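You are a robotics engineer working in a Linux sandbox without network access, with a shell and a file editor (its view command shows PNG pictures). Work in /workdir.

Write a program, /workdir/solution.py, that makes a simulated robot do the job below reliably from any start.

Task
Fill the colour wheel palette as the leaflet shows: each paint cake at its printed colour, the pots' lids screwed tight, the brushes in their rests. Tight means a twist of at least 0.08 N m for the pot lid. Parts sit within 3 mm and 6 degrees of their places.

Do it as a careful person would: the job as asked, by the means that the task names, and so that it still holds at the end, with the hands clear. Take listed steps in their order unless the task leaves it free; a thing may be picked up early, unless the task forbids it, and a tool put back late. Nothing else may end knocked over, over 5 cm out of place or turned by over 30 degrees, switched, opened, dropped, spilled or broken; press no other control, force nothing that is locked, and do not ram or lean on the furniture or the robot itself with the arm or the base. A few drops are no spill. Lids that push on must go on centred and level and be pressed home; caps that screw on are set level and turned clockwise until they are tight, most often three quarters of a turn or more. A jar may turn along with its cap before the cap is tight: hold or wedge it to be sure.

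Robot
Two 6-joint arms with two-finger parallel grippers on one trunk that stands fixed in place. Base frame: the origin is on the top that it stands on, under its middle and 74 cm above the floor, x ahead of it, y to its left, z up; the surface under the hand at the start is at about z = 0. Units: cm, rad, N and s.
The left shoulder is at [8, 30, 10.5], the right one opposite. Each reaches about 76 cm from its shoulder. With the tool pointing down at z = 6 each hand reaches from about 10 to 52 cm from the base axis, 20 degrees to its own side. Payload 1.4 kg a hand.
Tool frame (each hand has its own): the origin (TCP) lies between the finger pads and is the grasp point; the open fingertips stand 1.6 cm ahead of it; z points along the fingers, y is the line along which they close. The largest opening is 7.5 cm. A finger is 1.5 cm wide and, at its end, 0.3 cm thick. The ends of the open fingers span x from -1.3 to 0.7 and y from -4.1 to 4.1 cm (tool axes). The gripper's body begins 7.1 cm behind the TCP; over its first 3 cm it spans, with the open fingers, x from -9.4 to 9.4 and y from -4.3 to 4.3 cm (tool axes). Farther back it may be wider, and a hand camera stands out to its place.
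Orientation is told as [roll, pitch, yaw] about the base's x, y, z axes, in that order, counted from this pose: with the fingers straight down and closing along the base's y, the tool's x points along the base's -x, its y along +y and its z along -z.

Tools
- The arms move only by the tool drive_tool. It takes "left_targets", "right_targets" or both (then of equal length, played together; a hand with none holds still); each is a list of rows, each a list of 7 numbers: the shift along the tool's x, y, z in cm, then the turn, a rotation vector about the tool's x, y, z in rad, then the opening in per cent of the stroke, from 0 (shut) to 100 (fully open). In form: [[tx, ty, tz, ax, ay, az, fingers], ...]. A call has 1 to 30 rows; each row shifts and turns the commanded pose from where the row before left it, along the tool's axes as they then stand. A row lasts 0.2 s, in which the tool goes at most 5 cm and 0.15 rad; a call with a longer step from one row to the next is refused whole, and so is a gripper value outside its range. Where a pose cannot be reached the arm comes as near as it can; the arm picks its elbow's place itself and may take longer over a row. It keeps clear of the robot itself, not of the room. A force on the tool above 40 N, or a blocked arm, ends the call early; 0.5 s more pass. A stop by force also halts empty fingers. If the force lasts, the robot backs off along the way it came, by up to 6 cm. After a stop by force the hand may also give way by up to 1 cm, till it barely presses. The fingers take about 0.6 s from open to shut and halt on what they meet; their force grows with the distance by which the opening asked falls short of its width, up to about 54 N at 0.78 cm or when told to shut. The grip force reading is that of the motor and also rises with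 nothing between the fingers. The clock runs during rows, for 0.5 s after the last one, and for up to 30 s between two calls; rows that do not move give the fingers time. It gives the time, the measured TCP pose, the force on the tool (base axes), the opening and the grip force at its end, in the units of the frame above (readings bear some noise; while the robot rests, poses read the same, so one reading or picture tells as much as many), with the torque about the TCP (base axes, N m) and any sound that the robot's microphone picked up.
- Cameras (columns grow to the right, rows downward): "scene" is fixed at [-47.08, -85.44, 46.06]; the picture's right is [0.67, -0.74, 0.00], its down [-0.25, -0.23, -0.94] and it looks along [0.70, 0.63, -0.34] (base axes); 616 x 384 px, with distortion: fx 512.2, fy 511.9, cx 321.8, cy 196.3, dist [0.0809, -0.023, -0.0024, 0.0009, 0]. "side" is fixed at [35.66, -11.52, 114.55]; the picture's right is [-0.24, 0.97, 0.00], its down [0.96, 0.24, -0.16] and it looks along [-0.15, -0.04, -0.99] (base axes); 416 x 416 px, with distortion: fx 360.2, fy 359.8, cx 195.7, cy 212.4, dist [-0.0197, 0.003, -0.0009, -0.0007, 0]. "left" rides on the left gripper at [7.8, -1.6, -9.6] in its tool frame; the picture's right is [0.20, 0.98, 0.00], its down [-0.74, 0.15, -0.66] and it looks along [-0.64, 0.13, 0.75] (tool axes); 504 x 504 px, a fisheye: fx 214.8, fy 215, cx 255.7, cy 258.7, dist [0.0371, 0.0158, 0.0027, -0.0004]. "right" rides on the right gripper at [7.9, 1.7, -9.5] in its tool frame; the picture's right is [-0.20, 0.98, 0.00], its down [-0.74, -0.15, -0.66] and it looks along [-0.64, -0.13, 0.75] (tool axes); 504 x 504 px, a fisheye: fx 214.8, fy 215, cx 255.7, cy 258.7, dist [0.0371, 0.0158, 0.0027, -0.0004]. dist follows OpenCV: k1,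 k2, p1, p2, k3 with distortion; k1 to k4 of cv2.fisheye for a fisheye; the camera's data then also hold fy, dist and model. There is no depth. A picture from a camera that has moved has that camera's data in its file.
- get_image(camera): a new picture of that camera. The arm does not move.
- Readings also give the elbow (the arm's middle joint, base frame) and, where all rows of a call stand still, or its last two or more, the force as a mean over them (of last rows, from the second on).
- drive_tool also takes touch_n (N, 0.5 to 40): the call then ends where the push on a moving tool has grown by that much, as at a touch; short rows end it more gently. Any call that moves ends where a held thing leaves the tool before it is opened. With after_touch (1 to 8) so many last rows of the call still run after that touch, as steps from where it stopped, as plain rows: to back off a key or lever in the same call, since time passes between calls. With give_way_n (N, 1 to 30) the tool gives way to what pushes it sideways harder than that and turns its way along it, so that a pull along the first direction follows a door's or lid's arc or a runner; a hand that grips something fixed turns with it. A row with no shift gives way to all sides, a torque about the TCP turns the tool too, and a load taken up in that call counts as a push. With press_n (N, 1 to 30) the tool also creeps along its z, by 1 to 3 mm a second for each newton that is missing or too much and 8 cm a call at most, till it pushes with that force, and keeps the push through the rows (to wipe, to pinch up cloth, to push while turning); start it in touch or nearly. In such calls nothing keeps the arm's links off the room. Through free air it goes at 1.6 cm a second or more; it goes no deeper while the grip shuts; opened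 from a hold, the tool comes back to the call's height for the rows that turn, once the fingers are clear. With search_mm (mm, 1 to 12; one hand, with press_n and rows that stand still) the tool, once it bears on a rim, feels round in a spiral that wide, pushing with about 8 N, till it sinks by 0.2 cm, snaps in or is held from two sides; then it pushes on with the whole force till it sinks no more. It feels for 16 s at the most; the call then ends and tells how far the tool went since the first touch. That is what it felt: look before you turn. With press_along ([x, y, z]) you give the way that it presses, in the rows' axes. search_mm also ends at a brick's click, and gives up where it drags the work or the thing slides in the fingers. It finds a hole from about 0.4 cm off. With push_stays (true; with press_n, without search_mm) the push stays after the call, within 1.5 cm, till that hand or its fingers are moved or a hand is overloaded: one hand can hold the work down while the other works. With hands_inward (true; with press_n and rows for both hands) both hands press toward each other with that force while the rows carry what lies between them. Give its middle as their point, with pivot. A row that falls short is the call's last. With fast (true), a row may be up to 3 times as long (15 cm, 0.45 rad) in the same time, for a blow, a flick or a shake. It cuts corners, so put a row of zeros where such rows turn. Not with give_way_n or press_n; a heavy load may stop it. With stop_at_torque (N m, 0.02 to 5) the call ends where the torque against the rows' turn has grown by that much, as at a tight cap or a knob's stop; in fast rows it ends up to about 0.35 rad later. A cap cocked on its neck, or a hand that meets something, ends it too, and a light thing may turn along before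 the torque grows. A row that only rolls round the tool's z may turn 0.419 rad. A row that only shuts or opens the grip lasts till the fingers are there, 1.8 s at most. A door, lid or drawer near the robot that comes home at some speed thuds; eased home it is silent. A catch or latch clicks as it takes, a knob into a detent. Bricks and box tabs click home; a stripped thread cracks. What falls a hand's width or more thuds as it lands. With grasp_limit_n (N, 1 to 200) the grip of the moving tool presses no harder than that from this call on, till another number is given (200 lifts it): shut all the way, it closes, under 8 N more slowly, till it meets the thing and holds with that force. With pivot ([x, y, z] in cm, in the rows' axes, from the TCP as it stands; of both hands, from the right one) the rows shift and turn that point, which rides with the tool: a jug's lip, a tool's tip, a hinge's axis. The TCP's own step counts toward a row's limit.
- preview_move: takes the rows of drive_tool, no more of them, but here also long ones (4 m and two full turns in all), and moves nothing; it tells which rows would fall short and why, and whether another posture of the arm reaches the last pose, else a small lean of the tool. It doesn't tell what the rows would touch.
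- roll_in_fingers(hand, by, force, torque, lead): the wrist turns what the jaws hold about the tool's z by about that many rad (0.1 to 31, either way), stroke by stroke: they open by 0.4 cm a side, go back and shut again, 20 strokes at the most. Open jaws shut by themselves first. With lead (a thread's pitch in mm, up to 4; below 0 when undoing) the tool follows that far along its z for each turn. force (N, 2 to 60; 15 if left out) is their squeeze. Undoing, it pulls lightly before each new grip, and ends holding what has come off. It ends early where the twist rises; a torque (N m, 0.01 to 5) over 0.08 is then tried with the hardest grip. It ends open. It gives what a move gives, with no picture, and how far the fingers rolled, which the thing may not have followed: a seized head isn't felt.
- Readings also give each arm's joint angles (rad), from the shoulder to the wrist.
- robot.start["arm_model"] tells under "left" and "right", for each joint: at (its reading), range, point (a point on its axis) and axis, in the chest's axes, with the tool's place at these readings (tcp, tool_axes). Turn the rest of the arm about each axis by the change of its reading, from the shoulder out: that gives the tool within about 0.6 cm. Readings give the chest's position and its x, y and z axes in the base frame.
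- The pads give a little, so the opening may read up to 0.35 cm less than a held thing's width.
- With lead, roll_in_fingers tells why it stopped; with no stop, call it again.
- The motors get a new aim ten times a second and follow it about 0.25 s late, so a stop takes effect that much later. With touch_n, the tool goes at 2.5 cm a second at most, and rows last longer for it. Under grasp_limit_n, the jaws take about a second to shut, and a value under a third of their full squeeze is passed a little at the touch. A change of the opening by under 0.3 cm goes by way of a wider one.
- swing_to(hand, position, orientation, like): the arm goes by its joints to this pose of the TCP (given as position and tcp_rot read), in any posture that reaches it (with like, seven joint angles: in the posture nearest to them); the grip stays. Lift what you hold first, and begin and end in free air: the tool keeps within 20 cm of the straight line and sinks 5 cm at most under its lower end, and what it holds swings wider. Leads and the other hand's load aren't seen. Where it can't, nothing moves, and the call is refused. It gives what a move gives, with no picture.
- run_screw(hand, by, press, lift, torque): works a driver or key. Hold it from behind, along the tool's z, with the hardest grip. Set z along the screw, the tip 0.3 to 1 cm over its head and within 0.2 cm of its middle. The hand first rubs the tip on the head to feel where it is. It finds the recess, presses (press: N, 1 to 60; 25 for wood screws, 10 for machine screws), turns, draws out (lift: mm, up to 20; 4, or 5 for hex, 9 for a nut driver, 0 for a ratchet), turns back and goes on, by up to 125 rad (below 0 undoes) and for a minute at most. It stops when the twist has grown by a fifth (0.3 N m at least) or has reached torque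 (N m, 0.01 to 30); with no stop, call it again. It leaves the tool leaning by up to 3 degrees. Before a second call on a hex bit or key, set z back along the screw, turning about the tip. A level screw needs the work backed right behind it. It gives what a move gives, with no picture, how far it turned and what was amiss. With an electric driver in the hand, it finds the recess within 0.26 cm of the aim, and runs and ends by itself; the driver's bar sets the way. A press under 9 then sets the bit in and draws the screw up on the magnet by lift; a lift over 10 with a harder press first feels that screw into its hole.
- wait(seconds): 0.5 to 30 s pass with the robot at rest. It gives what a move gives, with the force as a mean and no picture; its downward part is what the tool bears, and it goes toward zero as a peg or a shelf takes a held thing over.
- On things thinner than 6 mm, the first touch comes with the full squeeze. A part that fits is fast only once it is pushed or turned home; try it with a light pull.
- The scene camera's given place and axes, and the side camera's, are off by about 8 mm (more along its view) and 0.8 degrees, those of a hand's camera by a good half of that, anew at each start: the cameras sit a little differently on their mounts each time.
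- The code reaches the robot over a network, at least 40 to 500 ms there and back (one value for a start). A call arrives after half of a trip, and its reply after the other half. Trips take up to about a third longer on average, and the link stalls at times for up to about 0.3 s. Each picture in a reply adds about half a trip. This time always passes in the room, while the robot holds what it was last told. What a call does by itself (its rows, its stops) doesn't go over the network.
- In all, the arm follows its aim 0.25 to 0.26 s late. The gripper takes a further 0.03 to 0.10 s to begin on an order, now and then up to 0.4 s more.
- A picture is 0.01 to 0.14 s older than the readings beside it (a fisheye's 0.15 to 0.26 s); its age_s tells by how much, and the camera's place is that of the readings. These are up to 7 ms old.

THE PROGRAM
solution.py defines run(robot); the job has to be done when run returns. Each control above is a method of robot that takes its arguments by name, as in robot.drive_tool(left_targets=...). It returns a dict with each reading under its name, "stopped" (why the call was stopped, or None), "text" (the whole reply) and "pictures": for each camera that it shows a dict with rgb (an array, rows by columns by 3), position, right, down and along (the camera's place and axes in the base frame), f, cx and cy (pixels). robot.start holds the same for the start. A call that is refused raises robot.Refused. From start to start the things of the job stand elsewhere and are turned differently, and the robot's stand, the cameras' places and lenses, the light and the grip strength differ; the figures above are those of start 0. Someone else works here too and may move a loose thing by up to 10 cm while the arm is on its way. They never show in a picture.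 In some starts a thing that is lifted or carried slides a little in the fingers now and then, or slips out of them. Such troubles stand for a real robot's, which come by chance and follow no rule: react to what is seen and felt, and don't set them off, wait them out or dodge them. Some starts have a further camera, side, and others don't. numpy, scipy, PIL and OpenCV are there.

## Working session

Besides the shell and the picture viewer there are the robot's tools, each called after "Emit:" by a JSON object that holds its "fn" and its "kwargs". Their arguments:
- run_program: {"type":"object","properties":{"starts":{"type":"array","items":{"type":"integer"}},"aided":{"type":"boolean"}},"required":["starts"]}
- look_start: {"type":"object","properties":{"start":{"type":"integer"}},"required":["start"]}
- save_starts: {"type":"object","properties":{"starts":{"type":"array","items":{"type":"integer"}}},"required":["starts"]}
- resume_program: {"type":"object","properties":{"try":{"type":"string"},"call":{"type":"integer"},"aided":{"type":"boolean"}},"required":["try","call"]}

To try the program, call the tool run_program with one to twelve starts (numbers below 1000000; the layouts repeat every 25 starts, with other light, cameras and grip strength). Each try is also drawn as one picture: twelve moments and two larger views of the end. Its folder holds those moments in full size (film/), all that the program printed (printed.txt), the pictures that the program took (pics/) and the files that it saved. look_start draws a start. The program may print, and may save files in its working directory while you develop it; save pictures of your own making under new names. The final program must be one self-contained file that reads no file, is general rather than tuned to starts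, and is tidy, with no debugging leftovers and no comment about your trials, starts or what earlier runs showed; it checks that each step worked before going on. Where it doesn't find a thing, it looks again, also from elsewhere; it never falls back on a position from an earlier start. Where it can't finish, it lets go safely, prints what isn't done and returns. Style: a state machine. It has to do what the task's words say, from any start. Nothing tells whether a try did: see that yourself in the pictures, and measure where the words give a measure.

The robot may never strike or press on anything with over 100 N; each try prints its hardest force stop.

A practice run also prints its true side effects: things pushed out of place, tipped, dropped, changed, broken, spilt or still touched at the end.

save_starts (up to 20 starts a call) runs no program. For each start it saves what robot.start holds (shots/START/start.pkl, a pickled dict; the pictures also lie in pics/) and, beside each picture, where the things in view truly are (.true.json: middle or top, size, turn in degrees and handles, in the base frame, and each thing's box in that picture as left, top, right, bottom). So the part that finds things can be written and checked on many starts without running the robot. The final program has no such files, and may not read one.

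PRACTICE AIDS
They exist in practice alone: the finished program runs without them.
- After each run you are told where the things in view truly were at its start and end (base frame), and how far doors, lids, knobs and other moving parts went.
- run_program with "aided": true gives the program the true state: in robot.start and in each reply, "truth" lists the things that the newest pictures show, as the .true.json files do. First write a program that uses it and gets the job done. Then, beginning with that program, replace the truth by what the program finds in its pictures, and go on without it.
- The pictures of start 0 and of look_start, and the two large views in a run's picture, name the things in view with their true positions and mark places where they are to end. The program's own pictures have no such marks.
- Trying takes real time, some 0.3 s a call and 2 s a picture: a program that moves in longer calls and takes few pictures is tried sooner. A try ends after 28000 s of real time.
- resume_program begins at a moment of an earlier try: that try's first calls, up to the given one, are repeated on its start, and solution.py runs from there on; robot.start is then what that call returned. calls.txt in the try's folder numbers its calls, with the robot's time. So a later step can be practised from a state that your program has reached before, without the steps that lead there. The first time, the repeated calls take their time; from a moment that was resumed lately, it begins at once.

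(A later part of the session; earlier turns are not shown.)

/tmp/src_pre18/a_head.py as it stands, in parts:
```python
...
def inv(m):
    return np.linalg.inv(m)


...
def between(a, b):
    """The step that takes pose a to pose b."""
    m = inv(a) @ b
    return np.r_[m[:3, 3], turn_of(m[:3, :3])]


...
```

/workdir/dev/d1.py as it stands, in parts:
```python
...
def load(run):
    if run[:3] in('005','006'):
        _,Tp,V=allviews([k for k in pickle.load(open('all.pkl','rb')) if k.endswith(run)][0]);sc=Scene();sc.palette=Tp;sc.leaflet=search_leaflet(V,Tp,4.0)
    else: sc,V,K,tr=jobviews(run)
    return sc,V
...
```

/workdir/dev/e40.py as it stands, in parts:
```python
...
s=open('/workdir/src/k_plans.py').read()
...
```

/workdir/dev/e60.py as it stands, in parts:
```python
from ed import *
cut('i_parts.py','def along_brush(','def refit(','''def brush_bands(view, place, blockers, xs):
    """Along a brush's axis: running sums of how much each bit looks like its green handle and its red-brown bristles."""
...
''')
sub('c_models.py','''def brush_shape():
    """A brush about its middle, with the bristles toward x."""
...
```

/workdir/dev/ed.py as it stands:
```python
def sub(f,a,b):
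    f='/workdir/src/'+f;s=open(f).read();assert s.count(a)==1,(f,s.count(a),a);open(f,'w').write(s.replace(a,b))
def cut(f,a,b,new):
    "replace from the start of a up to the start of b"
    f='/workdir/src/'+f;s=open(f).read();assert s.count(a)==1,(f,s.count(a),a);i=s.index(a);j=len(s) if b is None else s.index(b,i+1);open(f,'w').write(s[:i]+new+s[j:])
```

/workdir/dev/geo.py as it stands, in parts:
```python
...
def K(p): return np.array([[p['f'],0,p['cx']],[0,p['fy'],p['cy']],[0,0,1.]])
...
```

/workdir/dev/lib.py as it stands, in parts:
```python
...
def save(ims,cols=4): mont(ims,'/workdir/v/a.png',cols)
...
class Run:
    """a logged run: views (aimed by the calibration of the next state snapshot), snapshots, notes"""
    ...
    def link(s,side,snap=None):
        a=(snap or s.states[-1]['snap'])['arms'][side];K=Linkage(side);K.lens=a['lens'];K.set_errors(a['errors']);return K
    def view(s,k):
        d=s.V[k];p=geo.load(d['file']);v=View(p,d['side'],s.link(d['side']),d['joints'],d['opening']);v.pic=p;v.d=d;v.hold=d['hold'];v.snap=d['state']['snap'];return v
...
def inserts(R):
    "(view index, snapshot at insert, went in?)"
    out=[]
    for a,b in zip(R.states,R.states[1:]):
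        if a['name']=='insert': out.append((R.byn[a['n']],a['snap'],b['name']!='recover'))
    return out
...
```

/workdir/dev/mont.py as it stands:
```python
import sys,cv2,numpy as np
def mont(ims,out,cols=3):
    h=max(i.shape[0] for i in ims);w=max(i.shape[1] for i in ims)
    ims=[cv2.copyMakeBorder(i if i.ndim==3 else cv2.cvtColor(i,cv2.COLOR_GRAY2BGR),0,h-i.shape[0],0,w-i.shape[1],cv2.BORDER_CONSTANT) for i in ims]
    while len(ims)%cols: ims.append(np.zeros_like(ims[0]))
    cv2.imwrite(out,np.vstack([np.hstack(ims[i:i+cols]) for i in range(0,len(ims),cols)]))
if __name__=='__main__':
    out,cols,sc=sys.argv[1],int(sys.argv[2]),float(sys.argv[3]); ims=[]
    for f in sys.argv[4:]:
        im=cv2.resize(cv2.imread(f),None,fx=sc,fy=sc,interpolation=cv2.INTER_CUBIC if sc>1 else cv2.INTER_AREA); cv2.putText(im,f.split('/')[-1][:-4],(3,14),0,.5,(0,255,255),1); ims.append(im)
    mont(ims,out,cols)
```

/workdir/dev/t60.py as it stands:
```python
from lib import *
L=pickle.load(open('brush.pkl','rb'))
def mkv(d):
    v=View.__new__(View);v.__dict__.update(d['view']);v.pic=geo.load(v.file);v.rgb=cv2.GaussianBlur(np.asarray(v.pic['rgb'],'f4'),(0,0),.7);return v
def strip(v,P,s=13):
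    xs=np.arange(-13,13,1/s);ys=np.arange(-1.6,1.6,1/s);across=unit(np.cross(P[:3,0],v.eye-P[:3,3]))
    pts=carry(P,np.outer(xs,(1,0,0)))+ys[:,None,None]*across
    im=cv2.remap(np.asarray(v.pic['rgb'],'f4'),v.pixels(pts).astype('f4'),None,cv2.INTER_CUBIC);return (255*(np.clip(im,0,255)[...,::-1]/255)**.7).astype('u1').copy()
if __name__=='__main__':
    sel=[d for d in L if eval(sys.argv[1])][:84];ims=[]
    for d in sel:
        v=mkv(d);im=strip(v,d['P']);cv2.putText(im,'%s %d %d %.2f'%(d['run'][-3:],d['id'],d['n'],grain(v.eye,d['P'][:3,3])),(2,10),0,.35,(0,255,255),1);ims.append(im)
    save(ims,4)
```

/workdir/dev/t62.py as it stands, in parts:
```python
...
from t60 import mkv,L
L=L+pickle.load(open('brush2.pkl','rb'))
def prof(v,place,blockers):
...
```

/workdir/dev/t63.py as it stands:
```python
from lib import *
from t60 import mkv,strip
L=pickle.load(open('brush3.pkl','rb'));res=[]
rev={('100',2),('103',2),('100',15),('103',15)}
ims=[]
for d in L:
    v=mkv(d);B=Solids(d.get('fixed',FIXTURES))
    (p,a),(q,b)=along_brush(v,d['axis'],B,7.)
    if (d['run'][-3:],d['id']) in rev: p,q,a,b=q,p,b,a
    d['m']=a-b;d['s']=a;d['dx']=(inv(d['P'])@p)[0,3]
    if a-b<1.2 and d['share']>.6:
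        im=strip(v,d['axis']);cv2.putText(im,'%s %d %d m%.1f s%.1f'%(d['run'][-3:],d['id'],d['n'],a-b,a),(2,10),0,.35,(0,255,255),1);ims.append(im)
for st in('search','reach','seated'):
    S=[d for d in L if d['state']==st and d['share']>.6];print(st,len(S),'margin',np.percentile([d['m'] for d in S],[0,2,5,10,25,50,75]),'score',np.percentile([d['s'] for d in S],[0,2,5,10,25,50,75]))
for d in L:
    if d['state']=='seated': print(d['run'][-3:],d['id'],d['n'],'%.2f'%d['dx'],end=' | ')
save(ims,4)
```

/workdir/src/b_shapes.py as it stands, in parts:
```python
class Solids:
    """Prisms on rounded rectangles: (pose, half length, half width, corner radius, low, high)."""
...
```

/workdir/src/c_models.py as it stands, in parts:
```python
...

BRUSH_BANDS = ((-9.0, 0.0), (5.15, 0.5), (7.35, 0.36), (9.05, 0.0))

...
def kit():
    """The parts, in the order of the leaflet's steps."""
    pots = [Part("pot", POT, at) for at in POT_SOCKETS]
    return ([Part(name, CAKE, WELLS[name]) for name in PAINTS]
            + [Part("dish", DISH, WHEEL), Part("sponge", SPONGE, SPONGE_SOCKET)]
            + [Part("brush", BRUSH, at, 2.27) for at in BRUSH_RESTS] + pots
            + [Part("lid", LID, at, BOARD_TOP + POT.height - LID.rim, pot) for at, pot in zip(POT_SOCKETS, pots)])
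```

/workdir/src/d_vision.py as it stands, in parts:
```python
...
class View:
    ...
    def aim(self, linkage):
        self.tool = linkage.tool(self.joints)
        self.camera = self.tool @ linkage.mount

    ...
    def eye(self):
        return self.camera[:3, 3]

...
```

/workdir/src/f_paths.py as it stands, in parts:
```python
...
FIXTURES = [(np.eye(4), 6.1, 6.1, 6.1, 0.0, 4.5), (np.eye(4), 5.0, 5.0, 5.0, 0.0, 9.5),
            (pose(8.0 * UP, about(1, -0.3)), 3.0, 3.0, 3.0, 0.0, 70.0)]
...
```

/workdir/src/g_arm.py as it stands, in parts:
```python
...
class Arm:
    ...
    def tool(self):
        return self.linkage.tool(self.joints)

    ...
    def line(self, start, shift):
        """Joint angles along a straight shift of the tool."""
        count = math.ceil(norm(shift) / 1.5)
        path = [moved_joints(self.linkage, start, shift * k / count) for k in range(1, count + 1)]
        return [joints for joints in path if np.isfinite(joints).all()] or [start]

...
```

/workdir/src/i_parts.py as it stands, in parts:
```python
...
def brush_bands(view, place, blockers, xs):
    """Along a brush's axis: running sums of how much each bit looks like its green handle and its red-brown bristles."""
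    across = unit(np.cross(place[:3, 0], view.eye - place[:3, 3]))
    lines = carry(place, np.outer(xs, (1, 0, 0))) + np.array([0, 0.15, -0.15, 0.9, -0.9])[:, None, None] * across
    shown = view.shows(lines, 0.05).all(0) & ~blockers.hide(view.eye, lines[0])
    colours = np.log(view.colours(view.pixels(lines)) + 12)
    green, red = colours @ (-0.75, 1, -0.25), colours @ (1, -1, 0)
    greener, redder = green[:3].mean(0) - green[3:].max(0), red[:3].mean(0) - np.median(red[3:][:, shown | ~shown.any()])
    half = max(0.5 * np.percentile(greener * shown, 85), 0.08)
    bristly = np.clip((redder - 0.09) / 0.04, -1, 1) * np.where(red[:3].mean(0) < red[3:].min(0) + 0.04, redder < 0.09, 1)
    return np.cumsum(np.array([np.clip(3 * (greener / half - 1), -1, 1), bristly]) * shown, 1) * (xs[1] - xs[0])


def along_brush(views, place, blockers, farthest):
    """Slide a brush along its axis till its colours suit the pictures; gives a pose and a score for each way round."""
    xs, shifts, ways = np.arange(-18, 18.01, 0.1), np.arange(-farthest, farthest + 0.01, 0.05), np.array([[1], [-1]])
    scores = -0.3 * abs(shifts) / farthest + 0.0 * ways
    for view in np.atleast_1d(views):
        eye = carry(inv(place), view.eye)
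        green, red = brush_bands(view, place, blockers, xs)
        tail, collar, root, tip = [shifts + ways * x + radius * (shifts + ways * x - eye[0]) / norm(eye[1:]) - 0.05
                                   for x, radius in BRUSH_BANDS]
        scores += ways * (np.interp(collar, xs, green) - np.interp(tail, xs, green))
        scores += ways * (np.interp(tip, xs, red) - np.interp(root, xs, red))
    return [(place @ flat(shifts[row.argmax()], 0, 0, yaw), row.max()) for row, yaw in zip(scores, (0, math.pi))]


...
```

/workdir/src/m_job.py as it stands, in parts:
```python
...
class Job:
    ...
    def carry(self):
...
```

```bash
cd /workdir/dev && cat > e61.py <<'E'
from ed import *
cut('i_parts.py','    greener, redder = green[:3]','def along_brush(','''    greener, redder = green[:3].mean(0) - green[3:].max(0), red[:3].mean(0) - red[3:].mean(0)
    bands = np.array([greener / max(0.5 * np.percentile(greener * shown, 85), 0.08), redder / 0.08])
    return np.cumsum(np.clip(2.5 * (bands - 1), -1, 1) * shown, 1) * (xs[1] - xs[0])


''')
sub('c_models.py','(9.05, 0.0))','(9.15, 0.0))')
E
python e61.py; sed -i "s/along_brush(v,d\['axis'\],B,7.)/along_brush(v,d['P'] if d['state']=='seated' else d['axis'],B,7.)/" t63.py; python t63.py
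```

```text
search 125 margin [-3.728  0.322  0.853  1.111  1.45   1.801  2.797] score [-12.528  -3.82    5.804   7.568  10.262  12.6    14.434]
reach 93 margin [-2.112 -0.541 -0.012  0.145  0.98   1.677  1.844] score [-5.735 -0.085  6.512  7.125  8.516 10.771 12.19 ]
seated 38 margin [0.098 0.127 0.438 1.393 1.931 3.061 4.193] score [ 7.631  8.027 10.152 12.098 12.839 13.586 14.054]
114 14 434 0.15 | 114 14 541 0.10 | 114 15 541 0.20 | 114 15 545 0.15 | 117 14 614 -0.15 | 117 14 570 -0.20 | 117 15 570 -0.20 | 117 15 573 -0.25 | 121 14 551 0.35 | 121 15 551 0.40 | 121 15 495 0.35 | 152 14 661 -0.00 | 152 14 460 -0.10 | 156 14 603 -0.00 | 156 14 606 0.20 | 156 15 603 -0.00 | 156 15 606 0.25 | 161 14 710 -0.30 | 161 14 713 -0.35 | 162 14 408 -0.15 | 162 14 431 -0.05 | 162 15 596 -0.20 | 162 15 537 -0.30 | 165 14 621 0.35 | 165 14 570 0.30 | 165 15 570 0.30 | 165 15 577 1.75 | 166 14 610 -0.25 | 166 14 570 -0.30 | 166 15 570 -0.25 | 166 15 572 -0.30 | 168 14 801 -0.00 | 168 14 752 0.05 | 168 15 752 0.20 | 168 15 756 0.20 | 103 14 937 -0.10 | 103 14 894 -0.10 | 103 15 940 0.25 | 103 15 894 0.20 | 100 14 843 0.40 | 100 14 942 0.35 | 100 15 942 0.50 | 100 15 946 0.45 | 108 14 1041 0.15 | 108 14 1045 0.20 | 108 15 1041 0.40 | 108 15 1045 0.35 | 102 14 626 -0.15 | 102 14 630 -0.15 | 
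```

View /workdir/v/a.png

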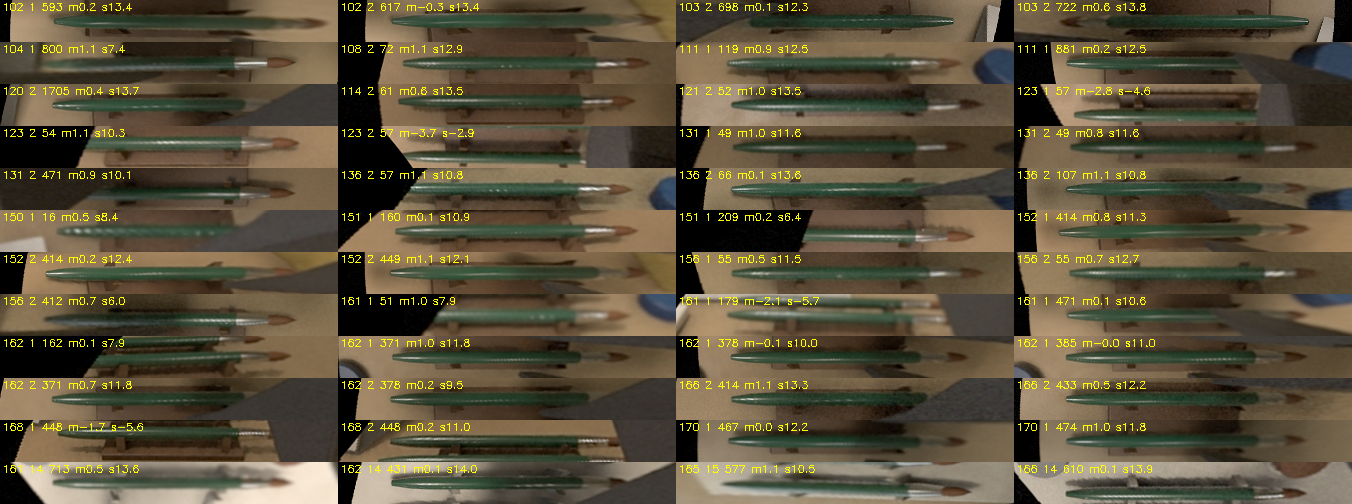

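```bash
cd /workdir/dev && cat > t65.py <<'E'
from lib import *
from t60 import mkv,strip
L=pickle.load(open('brush2.pkl','rb'))
rev={('100',15),('103',15)}
ims=[]
for run in sorted({d['run'] for d in L}):
    R=Run(run)
    for j in(14,15):
        V=[mkv(d) for d in L if d['run']==run and d['id']==j]
        if not V or (run[-3:],j) in rev: continue
        seat=kit()[j].seat;(p,a),_=along_brush(V,seat,Solids(FIXTURES),3.);fin=(inv(seat)@p)[0,3]
        k,sn,ok=[x for x in inserts(R) if x[1]['part']==j][-1];v=R.view(k);v.aim(R.link(v.side,sn));hold=sn['arms'][v.side]['hold'];T=v.tool@hold;S=sn['local']@seat
        (p,a),(q,b)=along_brush(v,T,Solids(FIXTURES),2.)
        off=(inv(S)@T)[:3,3];ds=(inv(T)@p)[0,3];eye=carry(inv(T),v.eye)
        rel=[s for s in R.states if s['name']=='release' and s['n']>=R.V[k]['n']][0]['snap']['arms'][v.side];K=R.link(v.side,sn);T2=K.tool(rel['joints'])@hold
        print(run[-3:],j,'final %.2f'%fin,'| believed',off,'along %.2f'%ds,'pred %.2f'%(off[0]+ds),'| at release',(inv(S)@T2)[:3,3],'m %.1f'%(a-b),'eye',eye.round(1),'pitch %.3f'%between(S,T)[4])
        im=strip(v,T,20)[:,60:-60].copy()
        for x in(-9,5.15,7.35,9.15): u=int(round((x+10)*20));cv2.line(im,(u,0),(u,14),(0,0,255),1)
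        cv2.putText(im,'%s %d'%(run[-3:],j),(130,10),0,.4,(0,255,255),1);ims.append(im)
save(ims,4)
E
python t65.py
```

```text
100 14 final 0.40 | believed [-0.09   0.164  0.908] along 0.25 pred 0.16 | at release [ 0.073 -0.071  0.229] m 3.9 eye [ 9.1 -1.9  9. ] pitch 0.011
102 14 final -0.15 | believed [-0.01   0.157  0.911] along 0.25 pred 0.24 | at release [-0.173 -0.181  0.049] m 4.3 eye [-13.2   1.4   5.4] pitch -0.027
103 14 final -0.10 | believed [-0.059  0.108  1.04 ] along 0.05 pred -0.01 | at release [ 0.102 -0.22   0.217] m 4.0 eye [-9.9  1.6  8.7] pitch -0.004
108 14 final 0.15 | believed [-0.067  0.139  1.01 ] along -0.00 pred -0.07 | at release [ 0.161 -0.167  0.106] m 3.8 eye [ 6.4 -2.  11.4] pitch -0.000
108 15 final 0.35 | believed [-0.087  0.136  1.02 ] along 0.45 pred 0.36 | at release [-0.094 -0.316  0.124] m 3.3 eye [-6.   2.1 12.5] pitch -0.003
114 14 final 0.15 | believed [-0.044  0.114  1.008] along 0.05 pred 0.01 | at release [ 0.191 -0.036  0.133] m 3.8 eye [ 6.4 -1.9 11.5] pitch 0.021
114 15 final 0.20 | believed [-0.077  0.018  0.978] along 0.05 pred -0.03 | at release [ 0.253 -0.148  0.04 ] m 3.9 eye [ 6.2 -1.9 11.5] pitch 0.020
117 14 final -0.15 | believed [-0.074  0.128  1.072] along 0.05 pred -0.02 | at release [ 0.127 -0.41   0.082] m 4.0 eye [-10.3   2.3   9.2] pitch 0.004
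117 15 final -0.20 | believed [-0.127  0.179  0.981] along 0.15 pred 0.02 | at release [ 0.13  -0.547  0.064] m 2.8 eye [-10.6   2.3   8.8] pitch 0.036
121 14 final 0.35 | believed [-0.101  0.102  0.912] along 0.05 pred -0.05 | at release [ 0.293 -0.281  0.003] m 3.9 eye [ 5.8 -2.  11.5] pitch 0.004
121 15 final 0.35 | believed [-0.204  0.039  1.079] along 0.00 pred -0.20 | at release [ 0.401 -0.322  0.071] m 3.8 eye [ 6.1 -2.  11.2] pitch -0.004
152 14 final -0.10 | believed [0.045 0.151 1.032] along 0.15 pred 0.20 | at release [-0.071 -0.16   0.071] m 3.3 eye [-10.6   1.9   6.7] pitch -0.026
156 14 final 0.20 | believed [-0.061  0.08   0.931] along 0.05 pred -0.01 | at release [ 0.285 -0.262  0.018] m 3.8 eye [ 6.6 -1.4 11.6] pitch -0.042
156 15 final 0.25 | believed [-0.135  0.085  0.943] along 0.05 pred -0.08 | at release [ 0.369 -0.301 -0.021] m 3.8 eye [ 6.8 -1.4 11.6] pitch 0.017
161 14 final -0.35 | believed [0.016 0.166 1.081] along 0.15 pred 0.17 | at release [-0.004 -0.072  0.167] m 4.1 eye [-11.2   1.5   8.4] pitch 0.001
162 14 final -0.10 | believed [-0.021  0.122  0.912] along -0.05 pred -0.07 | at release [ 0.081 -0.387  0.136] m 3.7 eye [-5.3  2.3 11.5] pitch -0.005
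162 15 final -0.25 | believed [-0.06   0.152  0.967] along 0.05 pred -0.01 | at release [ 0.074 -0.089  0.24 ] m 3.6 eye [-7.7  2.2  9.8] pitch -0.026
165 14 final 0.30 | believed [-0.183  0.131  0.992] along 0.05 pred -0.13 | at release [ 0.509 -0.365 -0.117] m 3.8 eye [ 6.4 -1.5 12. ] pitch 0.012
165 15 final 0.30 | believed [-0.266  0.072  1.036] along 0.05 pred -0.22 | at release [ 0.491 -0.497 -0.137] m 3.8 eye [ 6.6 -1.5 12. ] pitch 0.023
166 14 final -0.30 | believed [-0.106  0.166  0.94 ] along 0.05 pred -0.06 | at release [ 0.059 -0.293  0.011] m 3.9 eye [-8.1  1.5 10.2] pitch -0.012
166 15 final -0.30 | believed [-0.116  0.208  0.914] along 0.05 pred -0.07 | at release [ 0.047 -0.338  0.149] m 3.6 eye [-9.7  1.4  8.8] pitch 0.008
168 14 final 0.05 | believed [-0.127  0.032  1.018] along 0.05 pred -0.08 | at release [ 0.137 -0.035  0.201] m 3.9 eye [ 6.4 -1.7 11.1] pitch -0.034
168 15 final 0.20 | believed [-0.044  0.087  0.774] along 0.05 pred 0.01 | at release [ 0.123 -0.064  0.167] m 3.9 eye [ 5.9 -1.7 11.8] pitch -0.036
```

View /workdir/v/a.png

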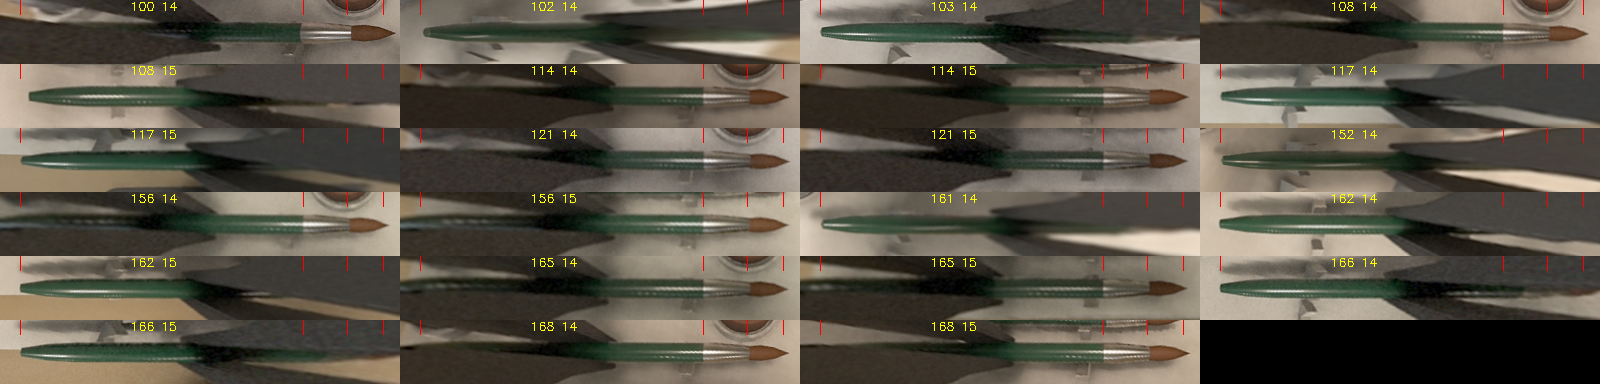

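```bash
cd /workdir && cat src/g_arm.py
```

```text
# ------------------------------------------------------------------ moving an arm

class Arm:
    """Drives one arm by its joints, leading each by as much as its friction holds it back."""

    FRICTION = np.array([0.005, 0.0144, 0.014, 0.011, 0.012, 0.010])
    LEANING_FRICTION = np.array([0.0, 0.014, 0.0, 0.0, 0.0, 0.0])
    PLAY = np.array([0.0022, 0.0003, 0.0003, 0.0012, 0.0014, 0.0012])
    SCATTER = np.array([0.0016, 0.004, 0.003, 0.0024, 0.0026, 0.0022])
    ZERO = np.array([0, 0, 0, 0, math.pi / 2, 0])
    TIPS = flat(0, 0, FINGER_END)

    def __init__(self, robot, side):
        self.robot, self.side = robot, side
        self.nominal, self.linkage = Linkage(side), Linkage(side)
        self.signs = np.where([1, 0, 0, 0, 1, 1], SIDES[side], 1)
        self.fingers = 100.0
        self.kind = self.hold = self.width = None
        self.sense, self.lessons = np.zeros(6), np.zeros((2, 6))
        self.leads = np.array([-self.FRICTION, self.FRICTION])
        self.read(robot.start)
        self.aim, self.adrift, self.calibrated = self.joints, True, False

    def read(self, reply):
        """Take the readings; each link stays behind its motor by the play in its gears."""
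        motors = (np.delete(reply[self.side + "_joint angles"], 2) - self.ZERO) * self.signs
        self.joints = motors - self.PLAY * self.sense
        self.opening = reply[self.side + "_opening"]
        self.twist = reply[self.side + "_ft_torque"][2]

    @property
    def tool(self):
        return self.linkage.tool(self.joints)

    def body(self):
        load = None if self.kind is None else carry(self.hold, self.kind.hull)
        return Body(self.linkage, max(self.opening, self.fingers * FULL_OPENING / 100), load)

    def look(self):
        picture = self.robot.get_image(camera=self.side)["pictures"][self.side]
        return View(picture, self.side, self.linkage, self.joints, self.opening)

    def rows_to(self, aim, pace, ramp=1):
        """Rows that take the command along the joints' straight way to a new aim, easing in and out."""
        poses = self.nominal.tool(np.linspace(self.aim, aim, 9))
        steps = np.array([between(a, b) for a, b in zip(poses, poses[1:])])
        length = 8 * max(norm(steps[:, :3]).max() / pace, norm(steps[:, 3:]).max() / 0.14)
        speeds = np.ones(1) / ramp
        while speeds.sum() < length:
            count = np.arange(1, len(speeds) + 2)
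            speeds = np.minimum(np.minimum(count, count[::-1]) / ramp, 1)
        shares = np.r_[0, speeds.cumsum() / speeds.sum()]
        poses = self.nominal.tool(self.aim + np.outer(shares, aim - self.aim))
        self.aim = aim
        return [[*map(float, between(a, b)), self.fingers] for a, b in zip(poses, poses[1:])]

    def still(self, count=1):
        return [[0.0] * 6 + [self.fingers]] * count

    def drive(self, rows, **options):
        for first in range(0, len(rows), 30):
            reply = self.robot.drive_tool(**{self.side + "_targets": rows[first:first + 30]}, **options)
            self.read(reply)
            if reply["stopped"] or "out of reach" in reply["text"]:
                self.aim, self.adrift = self.joints, True
                raise Setback("the %s arm fell short: %s" % (self.side, reply["stopped"] or "out of reach"))

    def anchor(self):
        """Rows are steps from the last command; after a stop, set that command anew where the arm stands."""
        tool = self.nominal.tool(self.joints)
        try:
            reply = self.robot.swing_to(
                hand=self.side, position=tool[:3, 3].tolist(),
                orientation=Rotation.from_matrix(tool[:3, :3] @ TOOL_DOWN).as_euler("xyz").tolist(),
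                like=np.insert(self.joints * self.signs + self.ZERO, 2, 0.0).tolist())
        except self.robot.Refused:
            return
        self.aim, self.adrift = self.joints, bool(reply["stopped"])
        self.read(reply)

    def can_follow(self, route):
        """Ask whether the robot would let the arm go a way; a posture that it would not is barred."""
        path = np.concatenate([steps_between(a, b) for a, b in zip([self.aim] + route, route)])
        path = path[np.linspace(0, len(path) - 1, min(len(path), 31)).round().astype(int)]
        poses = self.nominal.tool(path)
        rows = [[*map(float, between(a, b)), self.fingers] for a, b in zip(poses, poses[1:])]
        short = re.search(r"fall short: rows? (\d+)", self.robot.preview_move(**{self.side + "_targets": rows})["text"])
        if short:
            self.linkage.barred.append(path[min(int(short[1]), len(rows))])
        return not short

    def rows_through(self, path, pace, ramp=1):
        """Rows through a list of joint angles. A joint that is not to move rests on half its lead."""
        here, rows = self.joints, []
        for there in path:
            if not np.isfinite(there).all():
                raise Setback("the place is out of reach")
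            moving = abs(there - here) > 0.0007
            self.sense = np.where(moving, np.sign(there - here), self.sense)
            friction = (self.leads[1] - self.leads[0]) / 2 + self.LEANING_FRICTION * np.sin(there)
            lead = self.leads.mean(0) + self.sense * np.where(moving, 1.0, 0.5) * friction
            if ramp == 1 and abs(here + lead - self.aim).max() > 0.012 and abs(there - here).max() > 0.015:
                rows += self.rows_to(here + lead, 4.5)
            rows += self.rows_to(np.clip(there + lead, self.nominal.low, self.nominal.high), pace, ramp)
            here = there
        return rows

    def creep(self, path, pace=1.2, learn=True):
        """Follow a short path slowly, and learn from where it ends how much lead the joints need."""
        last = ([self.joints] + path)[-2]
        self.drive(self.rows_through(path, pace) + self.still())
        taught = np.array([self.sense < 0, self.sense > 0]) & (abs(path[-1] - last) > 0.0007) & learn
        self.lessons += taught
        self.leads += taught * np.clip(path[-1] - self.joints, -0.012, 0.012) / np.minimum(self.lessons + 1, 4)
        ways = np.array([[-1], [1]])
        self.leads = ways * (self.FRICTION + np.clip(ways * self.leads - self.FRICTION, -0.009, 0.016))

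    def trim(self, goal, point, twist):
        """Correct a point's pose with those few joints that promise the smallest miss."""
        def miss(joints):
            now = self.linkage.tool(joints) @ point
            return np.r_[goal[:3, 3] - now[:3, 3], turn_of(goal[:3, :3] @ now[:3, :3].T)] * (1, 1, 0.4, 0.8, 0.8, twist)

        error = miss(self.joints)
        slopes = np.array([error - miss(self.joints + 0.001 * axis) for axis in np.eye(6)]) / 0.001
        least, best = error @ error, None
        for chosen in map(list, itertools.chain(*[itertools.combinations(range(6), n) for n in (1, 2, 3, 4)])):
            steps = np.zeros(6)
            steps[chosen] = np.linalg.lstsq(slopes[chosen].T, error, rcond=0.01)[0]
            jump = np.maximum(2 * self.PLAY - abs(steps), 0) * (steps * self.sense < 0)
            scatter = np.hypot(self.SCATTER * np.minimum(0.6 + abs(steps) / 0.015, 1), jump) * norm(slopes)
            expected = np.square(error - steps @ slopes).sum() + 0.7 * np.square(scatter[chosen]).sum()
            if expected < least and self.linkage.room(self.joints + steps) > 0.025:
                least, best = expected, steps
        return norm(error), best

    def settle(self, goal, point, within, twist=0.3, tries=3):
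        """Bring a point that rides on the tool to a pose."""
        for _ in range(tries):
            error, steps = self.trim(goal, point, twist)
            if error < within or steps is None:
                break
            self.creep([self.joints + steps])

    def line(self, start, shift):
        """Joint angles along a straight shift of the tool."""
        count = math.ceil(norm(shift) / 1.5)
        path = [moved_joints(self.linkage, start, shift * k / count) for k in range(1, count + 1)]
        return [joints for joints in path if np.isfinite(joints).all()] or [start]

    def rise(self, height):
        """Lift the hand straight up; it goes on after a stop, as this is the way out of trouble."""
        top = self.tool[2, 3] + height
        for _ in range(3):
            try:
                return self.creep(self.line(self.joints, (top - self.tool[2, 3]) * UP), 1.6, False)
            except Setback:
                continue

    def travel(self, goal, solids):
        """Go to a posture; an empty hand also stays above whatever may lie about unseen."""
        if self.adrift:
            self.anchor()
        wider = Solids(solids.items + [LOW_THINGS] * (self.kind is None))
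        for _ in range(8):
            if self.linkage.room(goal) < 0:
                break
            route = find_route(self.body(), self.joints, goal, wider, solids)
            if self.can_follow(route):
                self.lessons = np.minimum(self.lessons, 2)
                return self.drive(self.rows_through(route, 4.6 if self.kind is None else 1.8, 3) + self.still(3))
        raise Setback("the place is out of reach")

    def open_to(self, opening):
        self.fingers = float(np.clip(100 * opening / FULL_OPENING, 0, 100))

    def work_fingers(self, **options):
        """Move the fingers where the hand stands; a stop on the way does not end that."""
        for _ in range(3):
            try:
                return self.drive(self.still(2), **options)
            except Setback:
                continue

    def spread(self, opening):
        self.open_to(opening)
        self.work_fingers()

    def shut(self, force):
        self.fingers = 0.0
        self.work_fingers(grasp_limit_n=force)

    def holds(self):
        return self.kind is not None and abs(self.opening - self.width + 0.15) < 0.5


def outlooks(side, count=7000):
    """A wide choice of tool poses from which a hand's camera looks down on the table."""
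    draw = np.random.default_rng(SIDES[side] + 1).uniform
    swing, radius = draw(-2.4, 2.4, count), draw(12, 56, count)
    rotation = (about(2, swing) @ about(1, math.pi - draw(-0.4, 0.8, count))
                @ about(0, draw(-0.35, 0.35, count)) @ about(2, draw(-1.8, 1.8, count)))
    position = np.c_[radius * np.cos(swing), radius * np.sin(swing), draw(8.5, 20, count)]
    linkage = Linkage(side)
    joints = solve_joints(pose(position, rotation))
    downward = (rotation @ linkage.lens[:3, 2])[:, 2] < -0.3
    return joints[downward & (linkage.room(joints) > 0.08)]


def sharpness(linkage, joints, points):
    """For each posture and point: the cm of table per pixel with which the camera would see it."""
    tools = linkage.tool(joints)
    local = carry(inv(tools), points)
    shown = in_frame(linkage.mount, local) & past_hand(linkage.mount[:3, 3], local, FULL_OPENING, 0.8)
    return np.where(shown, grain((tools @ linkage.mount)[:, None, :3, 3], points), np.inf)
```

```bash
cd /workdir && sed -n '/^56[0-9] /,/^68[0-9] /p' runs/019_start170/trace.txt | cut -c1-170 | head -90
```

```text
561 1234    settle [ 0.139 -0.065  0.241] -> [-0.152 -0.026 -0.22  -0.005 -0.023  0.017] 1
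563 1237    opening 4.33 [-0.166  0.    -0.238  0.    -0.     0.   ]
563 1237 carry pot right
566 1247 align pot right
567 1247    load True [ 0.02  -0.008  0.013 -0.004  0.027  0.009]
567 1247    palette [ 0.234 -0.066 -0.074 -0.004 -0.013  0.003] [ 1.622  0.185  3.094 -0.009 -0.029 -0.018]
571 1254    settle [0.989 0.319 1.422] -> [ 0.954  0.41   1.295 -0.006 -0.027 -0.006] 3
572 1254    load True [ 0.023 -0.004  0.014 -0.004  0.025  0.007]
572 1254    palette [-0.036 -0.    -0.181  0.002 -0.011 -0.   ] [ 0.97   0.537  3.086 -0.003 -0.034 -0.007]
576 1260    settle [0.877 0.368 1.513] -> [ 0.78   0.562  1.376 -0.008 -0.022 -0.008] 3
577 1260    load True [ 0.029 -0.009  0.013 -0.005  0.023  0.007]
577 1260    palette [ 0.     0.016 -0.223  0.003 -0.011 -0.001] [ 0.822  0.648  3.104 -0.008 -0.025 -0.008]
581 1267    settle [0.736 0.465 1.542] -> [ 0.628  0.656  1.449 -0.005 -0.029 -0.005] 3
582 1267    load True [ 0.038 -0.013  0.013 -0.005  0.02   0.004]
582 1267    palette [ 0.031 -0.002 -0.158  0.003 -0.01   0.001] [ 0.684  0.729  3.091 -0.005 -0.031 -0.009]
586 1273    settle [0.667 0.484 1.476] -> [ 0.542  0.642  1.344 -0.005 -0.027 -0.001] 3
587 1273    load True [ 0.045 -0.01   0.015 -0.005  0.017  0.005]
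587 1273    palette [-0.044  0.016 -0.224  0.006 -0.011 -0.001] [ 0.575  0.782  3.074 -0.005 -0.034 -0.   ]
591 1280    settle [0.561 0.58  1.499] -> [ 0.428  0.771  1.368 -0.007 -0.029 -0.007] 3
592 1280    load True [ 0.065 -0.012  0.019 -0.005  0.011  0.004]
592 1280    palette [-0.01   0.    -0.181  0.005 -0.009 -0.   ] [ 0.478  0.868  3.061 -0.006 -0.034 -0.008]
596 1286    settle [0.431 0.656 1.497] -> [ 0.281  0.702  1.353  0.013 -0.024  0.01 ] 3
597 1286    load True [ 0.083 -0.016  0.012 -0.007  0.006  0.002]
597 1286    palette [-0.089 -0.017 -0.18   0.003 -0.008 -0.002] [ 0.297  0.856  3.084  0.014 -0.026  0.01 ]
601 1293    settle [0.246 0.68  1.384] -> [ 0.289  0.782  1.427  0.002  0.006 -0.002] 3
602 1293    load True [ 0.137 -0.012  0.035 -0.007 -0.016  0.003]
602 1293    palette [-0.064 -0.035 -0.145  0.002 -0.008 -0.001] [ 0.335  0.938  3.111  0.001 -0.015 -0.001]
606 1299    settle [-1.521 -0.425  0.096] -> [-1.559 -0.485 -0.172  0.012  0.039  0.005] 3
606 1299    !! Setback('it does not come to rest over its place') 
606 1299 recover pot right
607 1300 rethink pot right
607 1300 carry pot right
609 1304 align pot right
610 1304    load True [ 0.171 -0.014 -0.006 -0.005 -0.014  0.04 ]
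610 1304    palette [ 0.124 -0.292 -0.017 -0.006 -0.008  0.002] [-3.39   0.904  1.739  0.04   0.136  0.013]
610 1304 rethink pot right
610 1304 carry pot right
612 1308 align pot right
613 1308    load True [ 0.167 -0.021 -0.005 -0.006 -0.013  0.037]
613 1308    palette [ 0.001  0.024  0.037 -0.007 -0.008 -0.001] [-3.28   1.001  2.041  0.037  0.123 -0.018]
613 1308 rethink pot right
613 1308 carry pot right
615 1312 align pot right
616 1312    load True [ 0.129 -0.018  0.019 -0.005 -0.011  0.016]
616 1312    palette [-0.316  0.051  0.047 -0.005 -0.002 -0.006] [-0.479  1.736  2.301  0.069  0.031 -0.009]
620 1318    settle [-0.892  1.843 -0.174] -> [-0.89   1.813 -0.155  0.052  0.023  0.003] 3
621 1318    load True [ 0.076  0.005  0.038 -0.003 -0.007  0.008]
621 1318    palette [-0.061  0.004  0.217 -0.008  0.003  0.001] [-0.798  1.77   1.483  0.056  0.024 -0.007]
621 1318 rethink pot right
621 1318 carry pot right
623 1322 align pot right
624 1322    load True [ 0.137 -0.01   0.013 -0.004 -0.013  0.007]
624 1322    palette [ 0.22   0.094 -0.058 -0.001 -0.003  0.005] [-0.708 -0.032  3.064  0.012  0.011 -0.015]
628 1327    settle [-0.649 -0.15   0.113] -> [-0.463 -0.079  0.162 -0.003  0.018 -0.006] 3
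629 1327    load True [ 0.036  0.022  0.094  0.001 -0.012  0.007]
629 1327    palette [ 0.186  0.099 -0.042  0.001 -0.01  -0.001] [-0.645 -0.167  1.827 -0.     0.026 -0.007]
632 1331    settle [-0.742 -0.136  0.128] -> [-0.568 -0.026  0.07  -0.007  0.026 -0.005] 3
633 1331    load True [ 0.006  0.011  0.095 -0.001 -0.007  0.004]
633 1331    palette [-0.057 -0.013 -0.09   0.    -0.008 -0.001] [-0.457 -0.048  1.843 -0.009  0.029 -0.007]
636 1335    settle [-0.551 -0.015  0.144] -> [-0.39   0.065  0.161 -0.011  0.027 -0.002] 3
637 1335    load True [ 0.205 -0.004  0.049 -0.001 -0.035 -0.005]
637 1335    palette [ 0.046  0.014 -0.08   0.001 -0.008  0.001] [-0.131 -0.01   1.785 -0.012 -0.001 -0.013]
640 1338    settle [-0.226  0.021  0.086] -> [-0.205  0.022  0.088 -0.015 -0.    -0.001] 3
641 1338    load True [ 0.203 -0.003  0.052 -0.002 -0.035 -0.006]
641 1338    palette [-0.111  0.022 -0.088  0.002 -0.008 -0.004] [-0.037  0.017  1.789 -0.017 -0.001  0.003]
644 1342    settle [-0.131  0.045  0.089] -> [-0.131  0.045  0.089 -0.017 -0.001  0.003] 3
645 1342    load True [ 0.196 -0.002  0.056 -0.002 -0.034 -0.004]
645 1342    palette [-0.043 -0.001 -0.065  0.002 -0.006 -0.   ] [-0.011  0.024  1.793 -0.016 -0.001  0.004]
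645 1342 insert pot right
648 1347 align pot right
649 1347    load True [ 0.218 -0.007  0.041 -0.001 -0.036 -0.   ]
649 1347    palette [-0.077 -0.009  0.1   -0.    -0.004 -0.001] [ 0.001  0.122  2.414 -0.002  0.014  0.01 ]
653 1352    settle [-0.149  0.141  0.035] -> [-0.134  0.104  0.039  0.017 -0.014  0.   ] 3
654 1352    load True [ 0.004  0.043  0.098  0.003 -0.008 -0.005]
654 1352    palette [ 0.078 -0.042  0.023 -0.002 -0.007  0.003] [-0.451  0.158  1.864  0.023  0.017 -0.007]
657 1355    settle [-0.395  0.169  0.164] -> [-0.335  0.133  0.12   0.024  0.015 -0.011] 3
658 1355    load True [ 0.231 -0.01   0.038 -0.002 -0.037  0.01 ]
658 1355    palette [ 0.017  0.011 -0.041  0.001 -0.007 -0.   ] [-0.184  0.068  1.79   0.017 -0.014  0.004]
661 1359    settle [-0.128  0.074  0.09 ] -> [-0.128  0.059  0.09   0.017 -0.014  0.007] 3
662 1359    load True [ 0.223 -0.007  0.04  -0.001 -0.036 -0.002]
662 1359    palette [-0.016  0.024 -0.047  0.002 -0.007 -0.001] [-0.18   0.041  1.788  0.017 -0.013 -0.004]
665 1362    settle [-0.125  0.046  0.087] -> [-0.085 -0.005  0.086  0.016 -0.015 -0.005] 3
666 1362    load True [ 0.218 -0.003  0.042 -0.001 -0.035  0.001]
666 1362    palette [ 0.028 -0.026 -0.064  0.001 -0.009 -0.001] [-0.175  0.025  1.794  0.017 -0.012 -0.002]
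669 1366    settle [-0.123  0.032  0.093] -> [-0.139 -0.006  0.094  0.015 -0.012 -0.002] 3
670 1366    load True [ 0.209 -0.004  0.05  -0.001 -0.034 -0.004]
670 1366    palette [-0.017 -0.053 -0.028 -0.    -0.007  0.003] [-0.162  0.006  1.796  0.016 -0.013 -0.01 ]
670 1366 insert pot right
673 1371 align pot right
674 1371    load True [ 0.213 -0.016  0.042 -0.002 -0.032  0.008]
```

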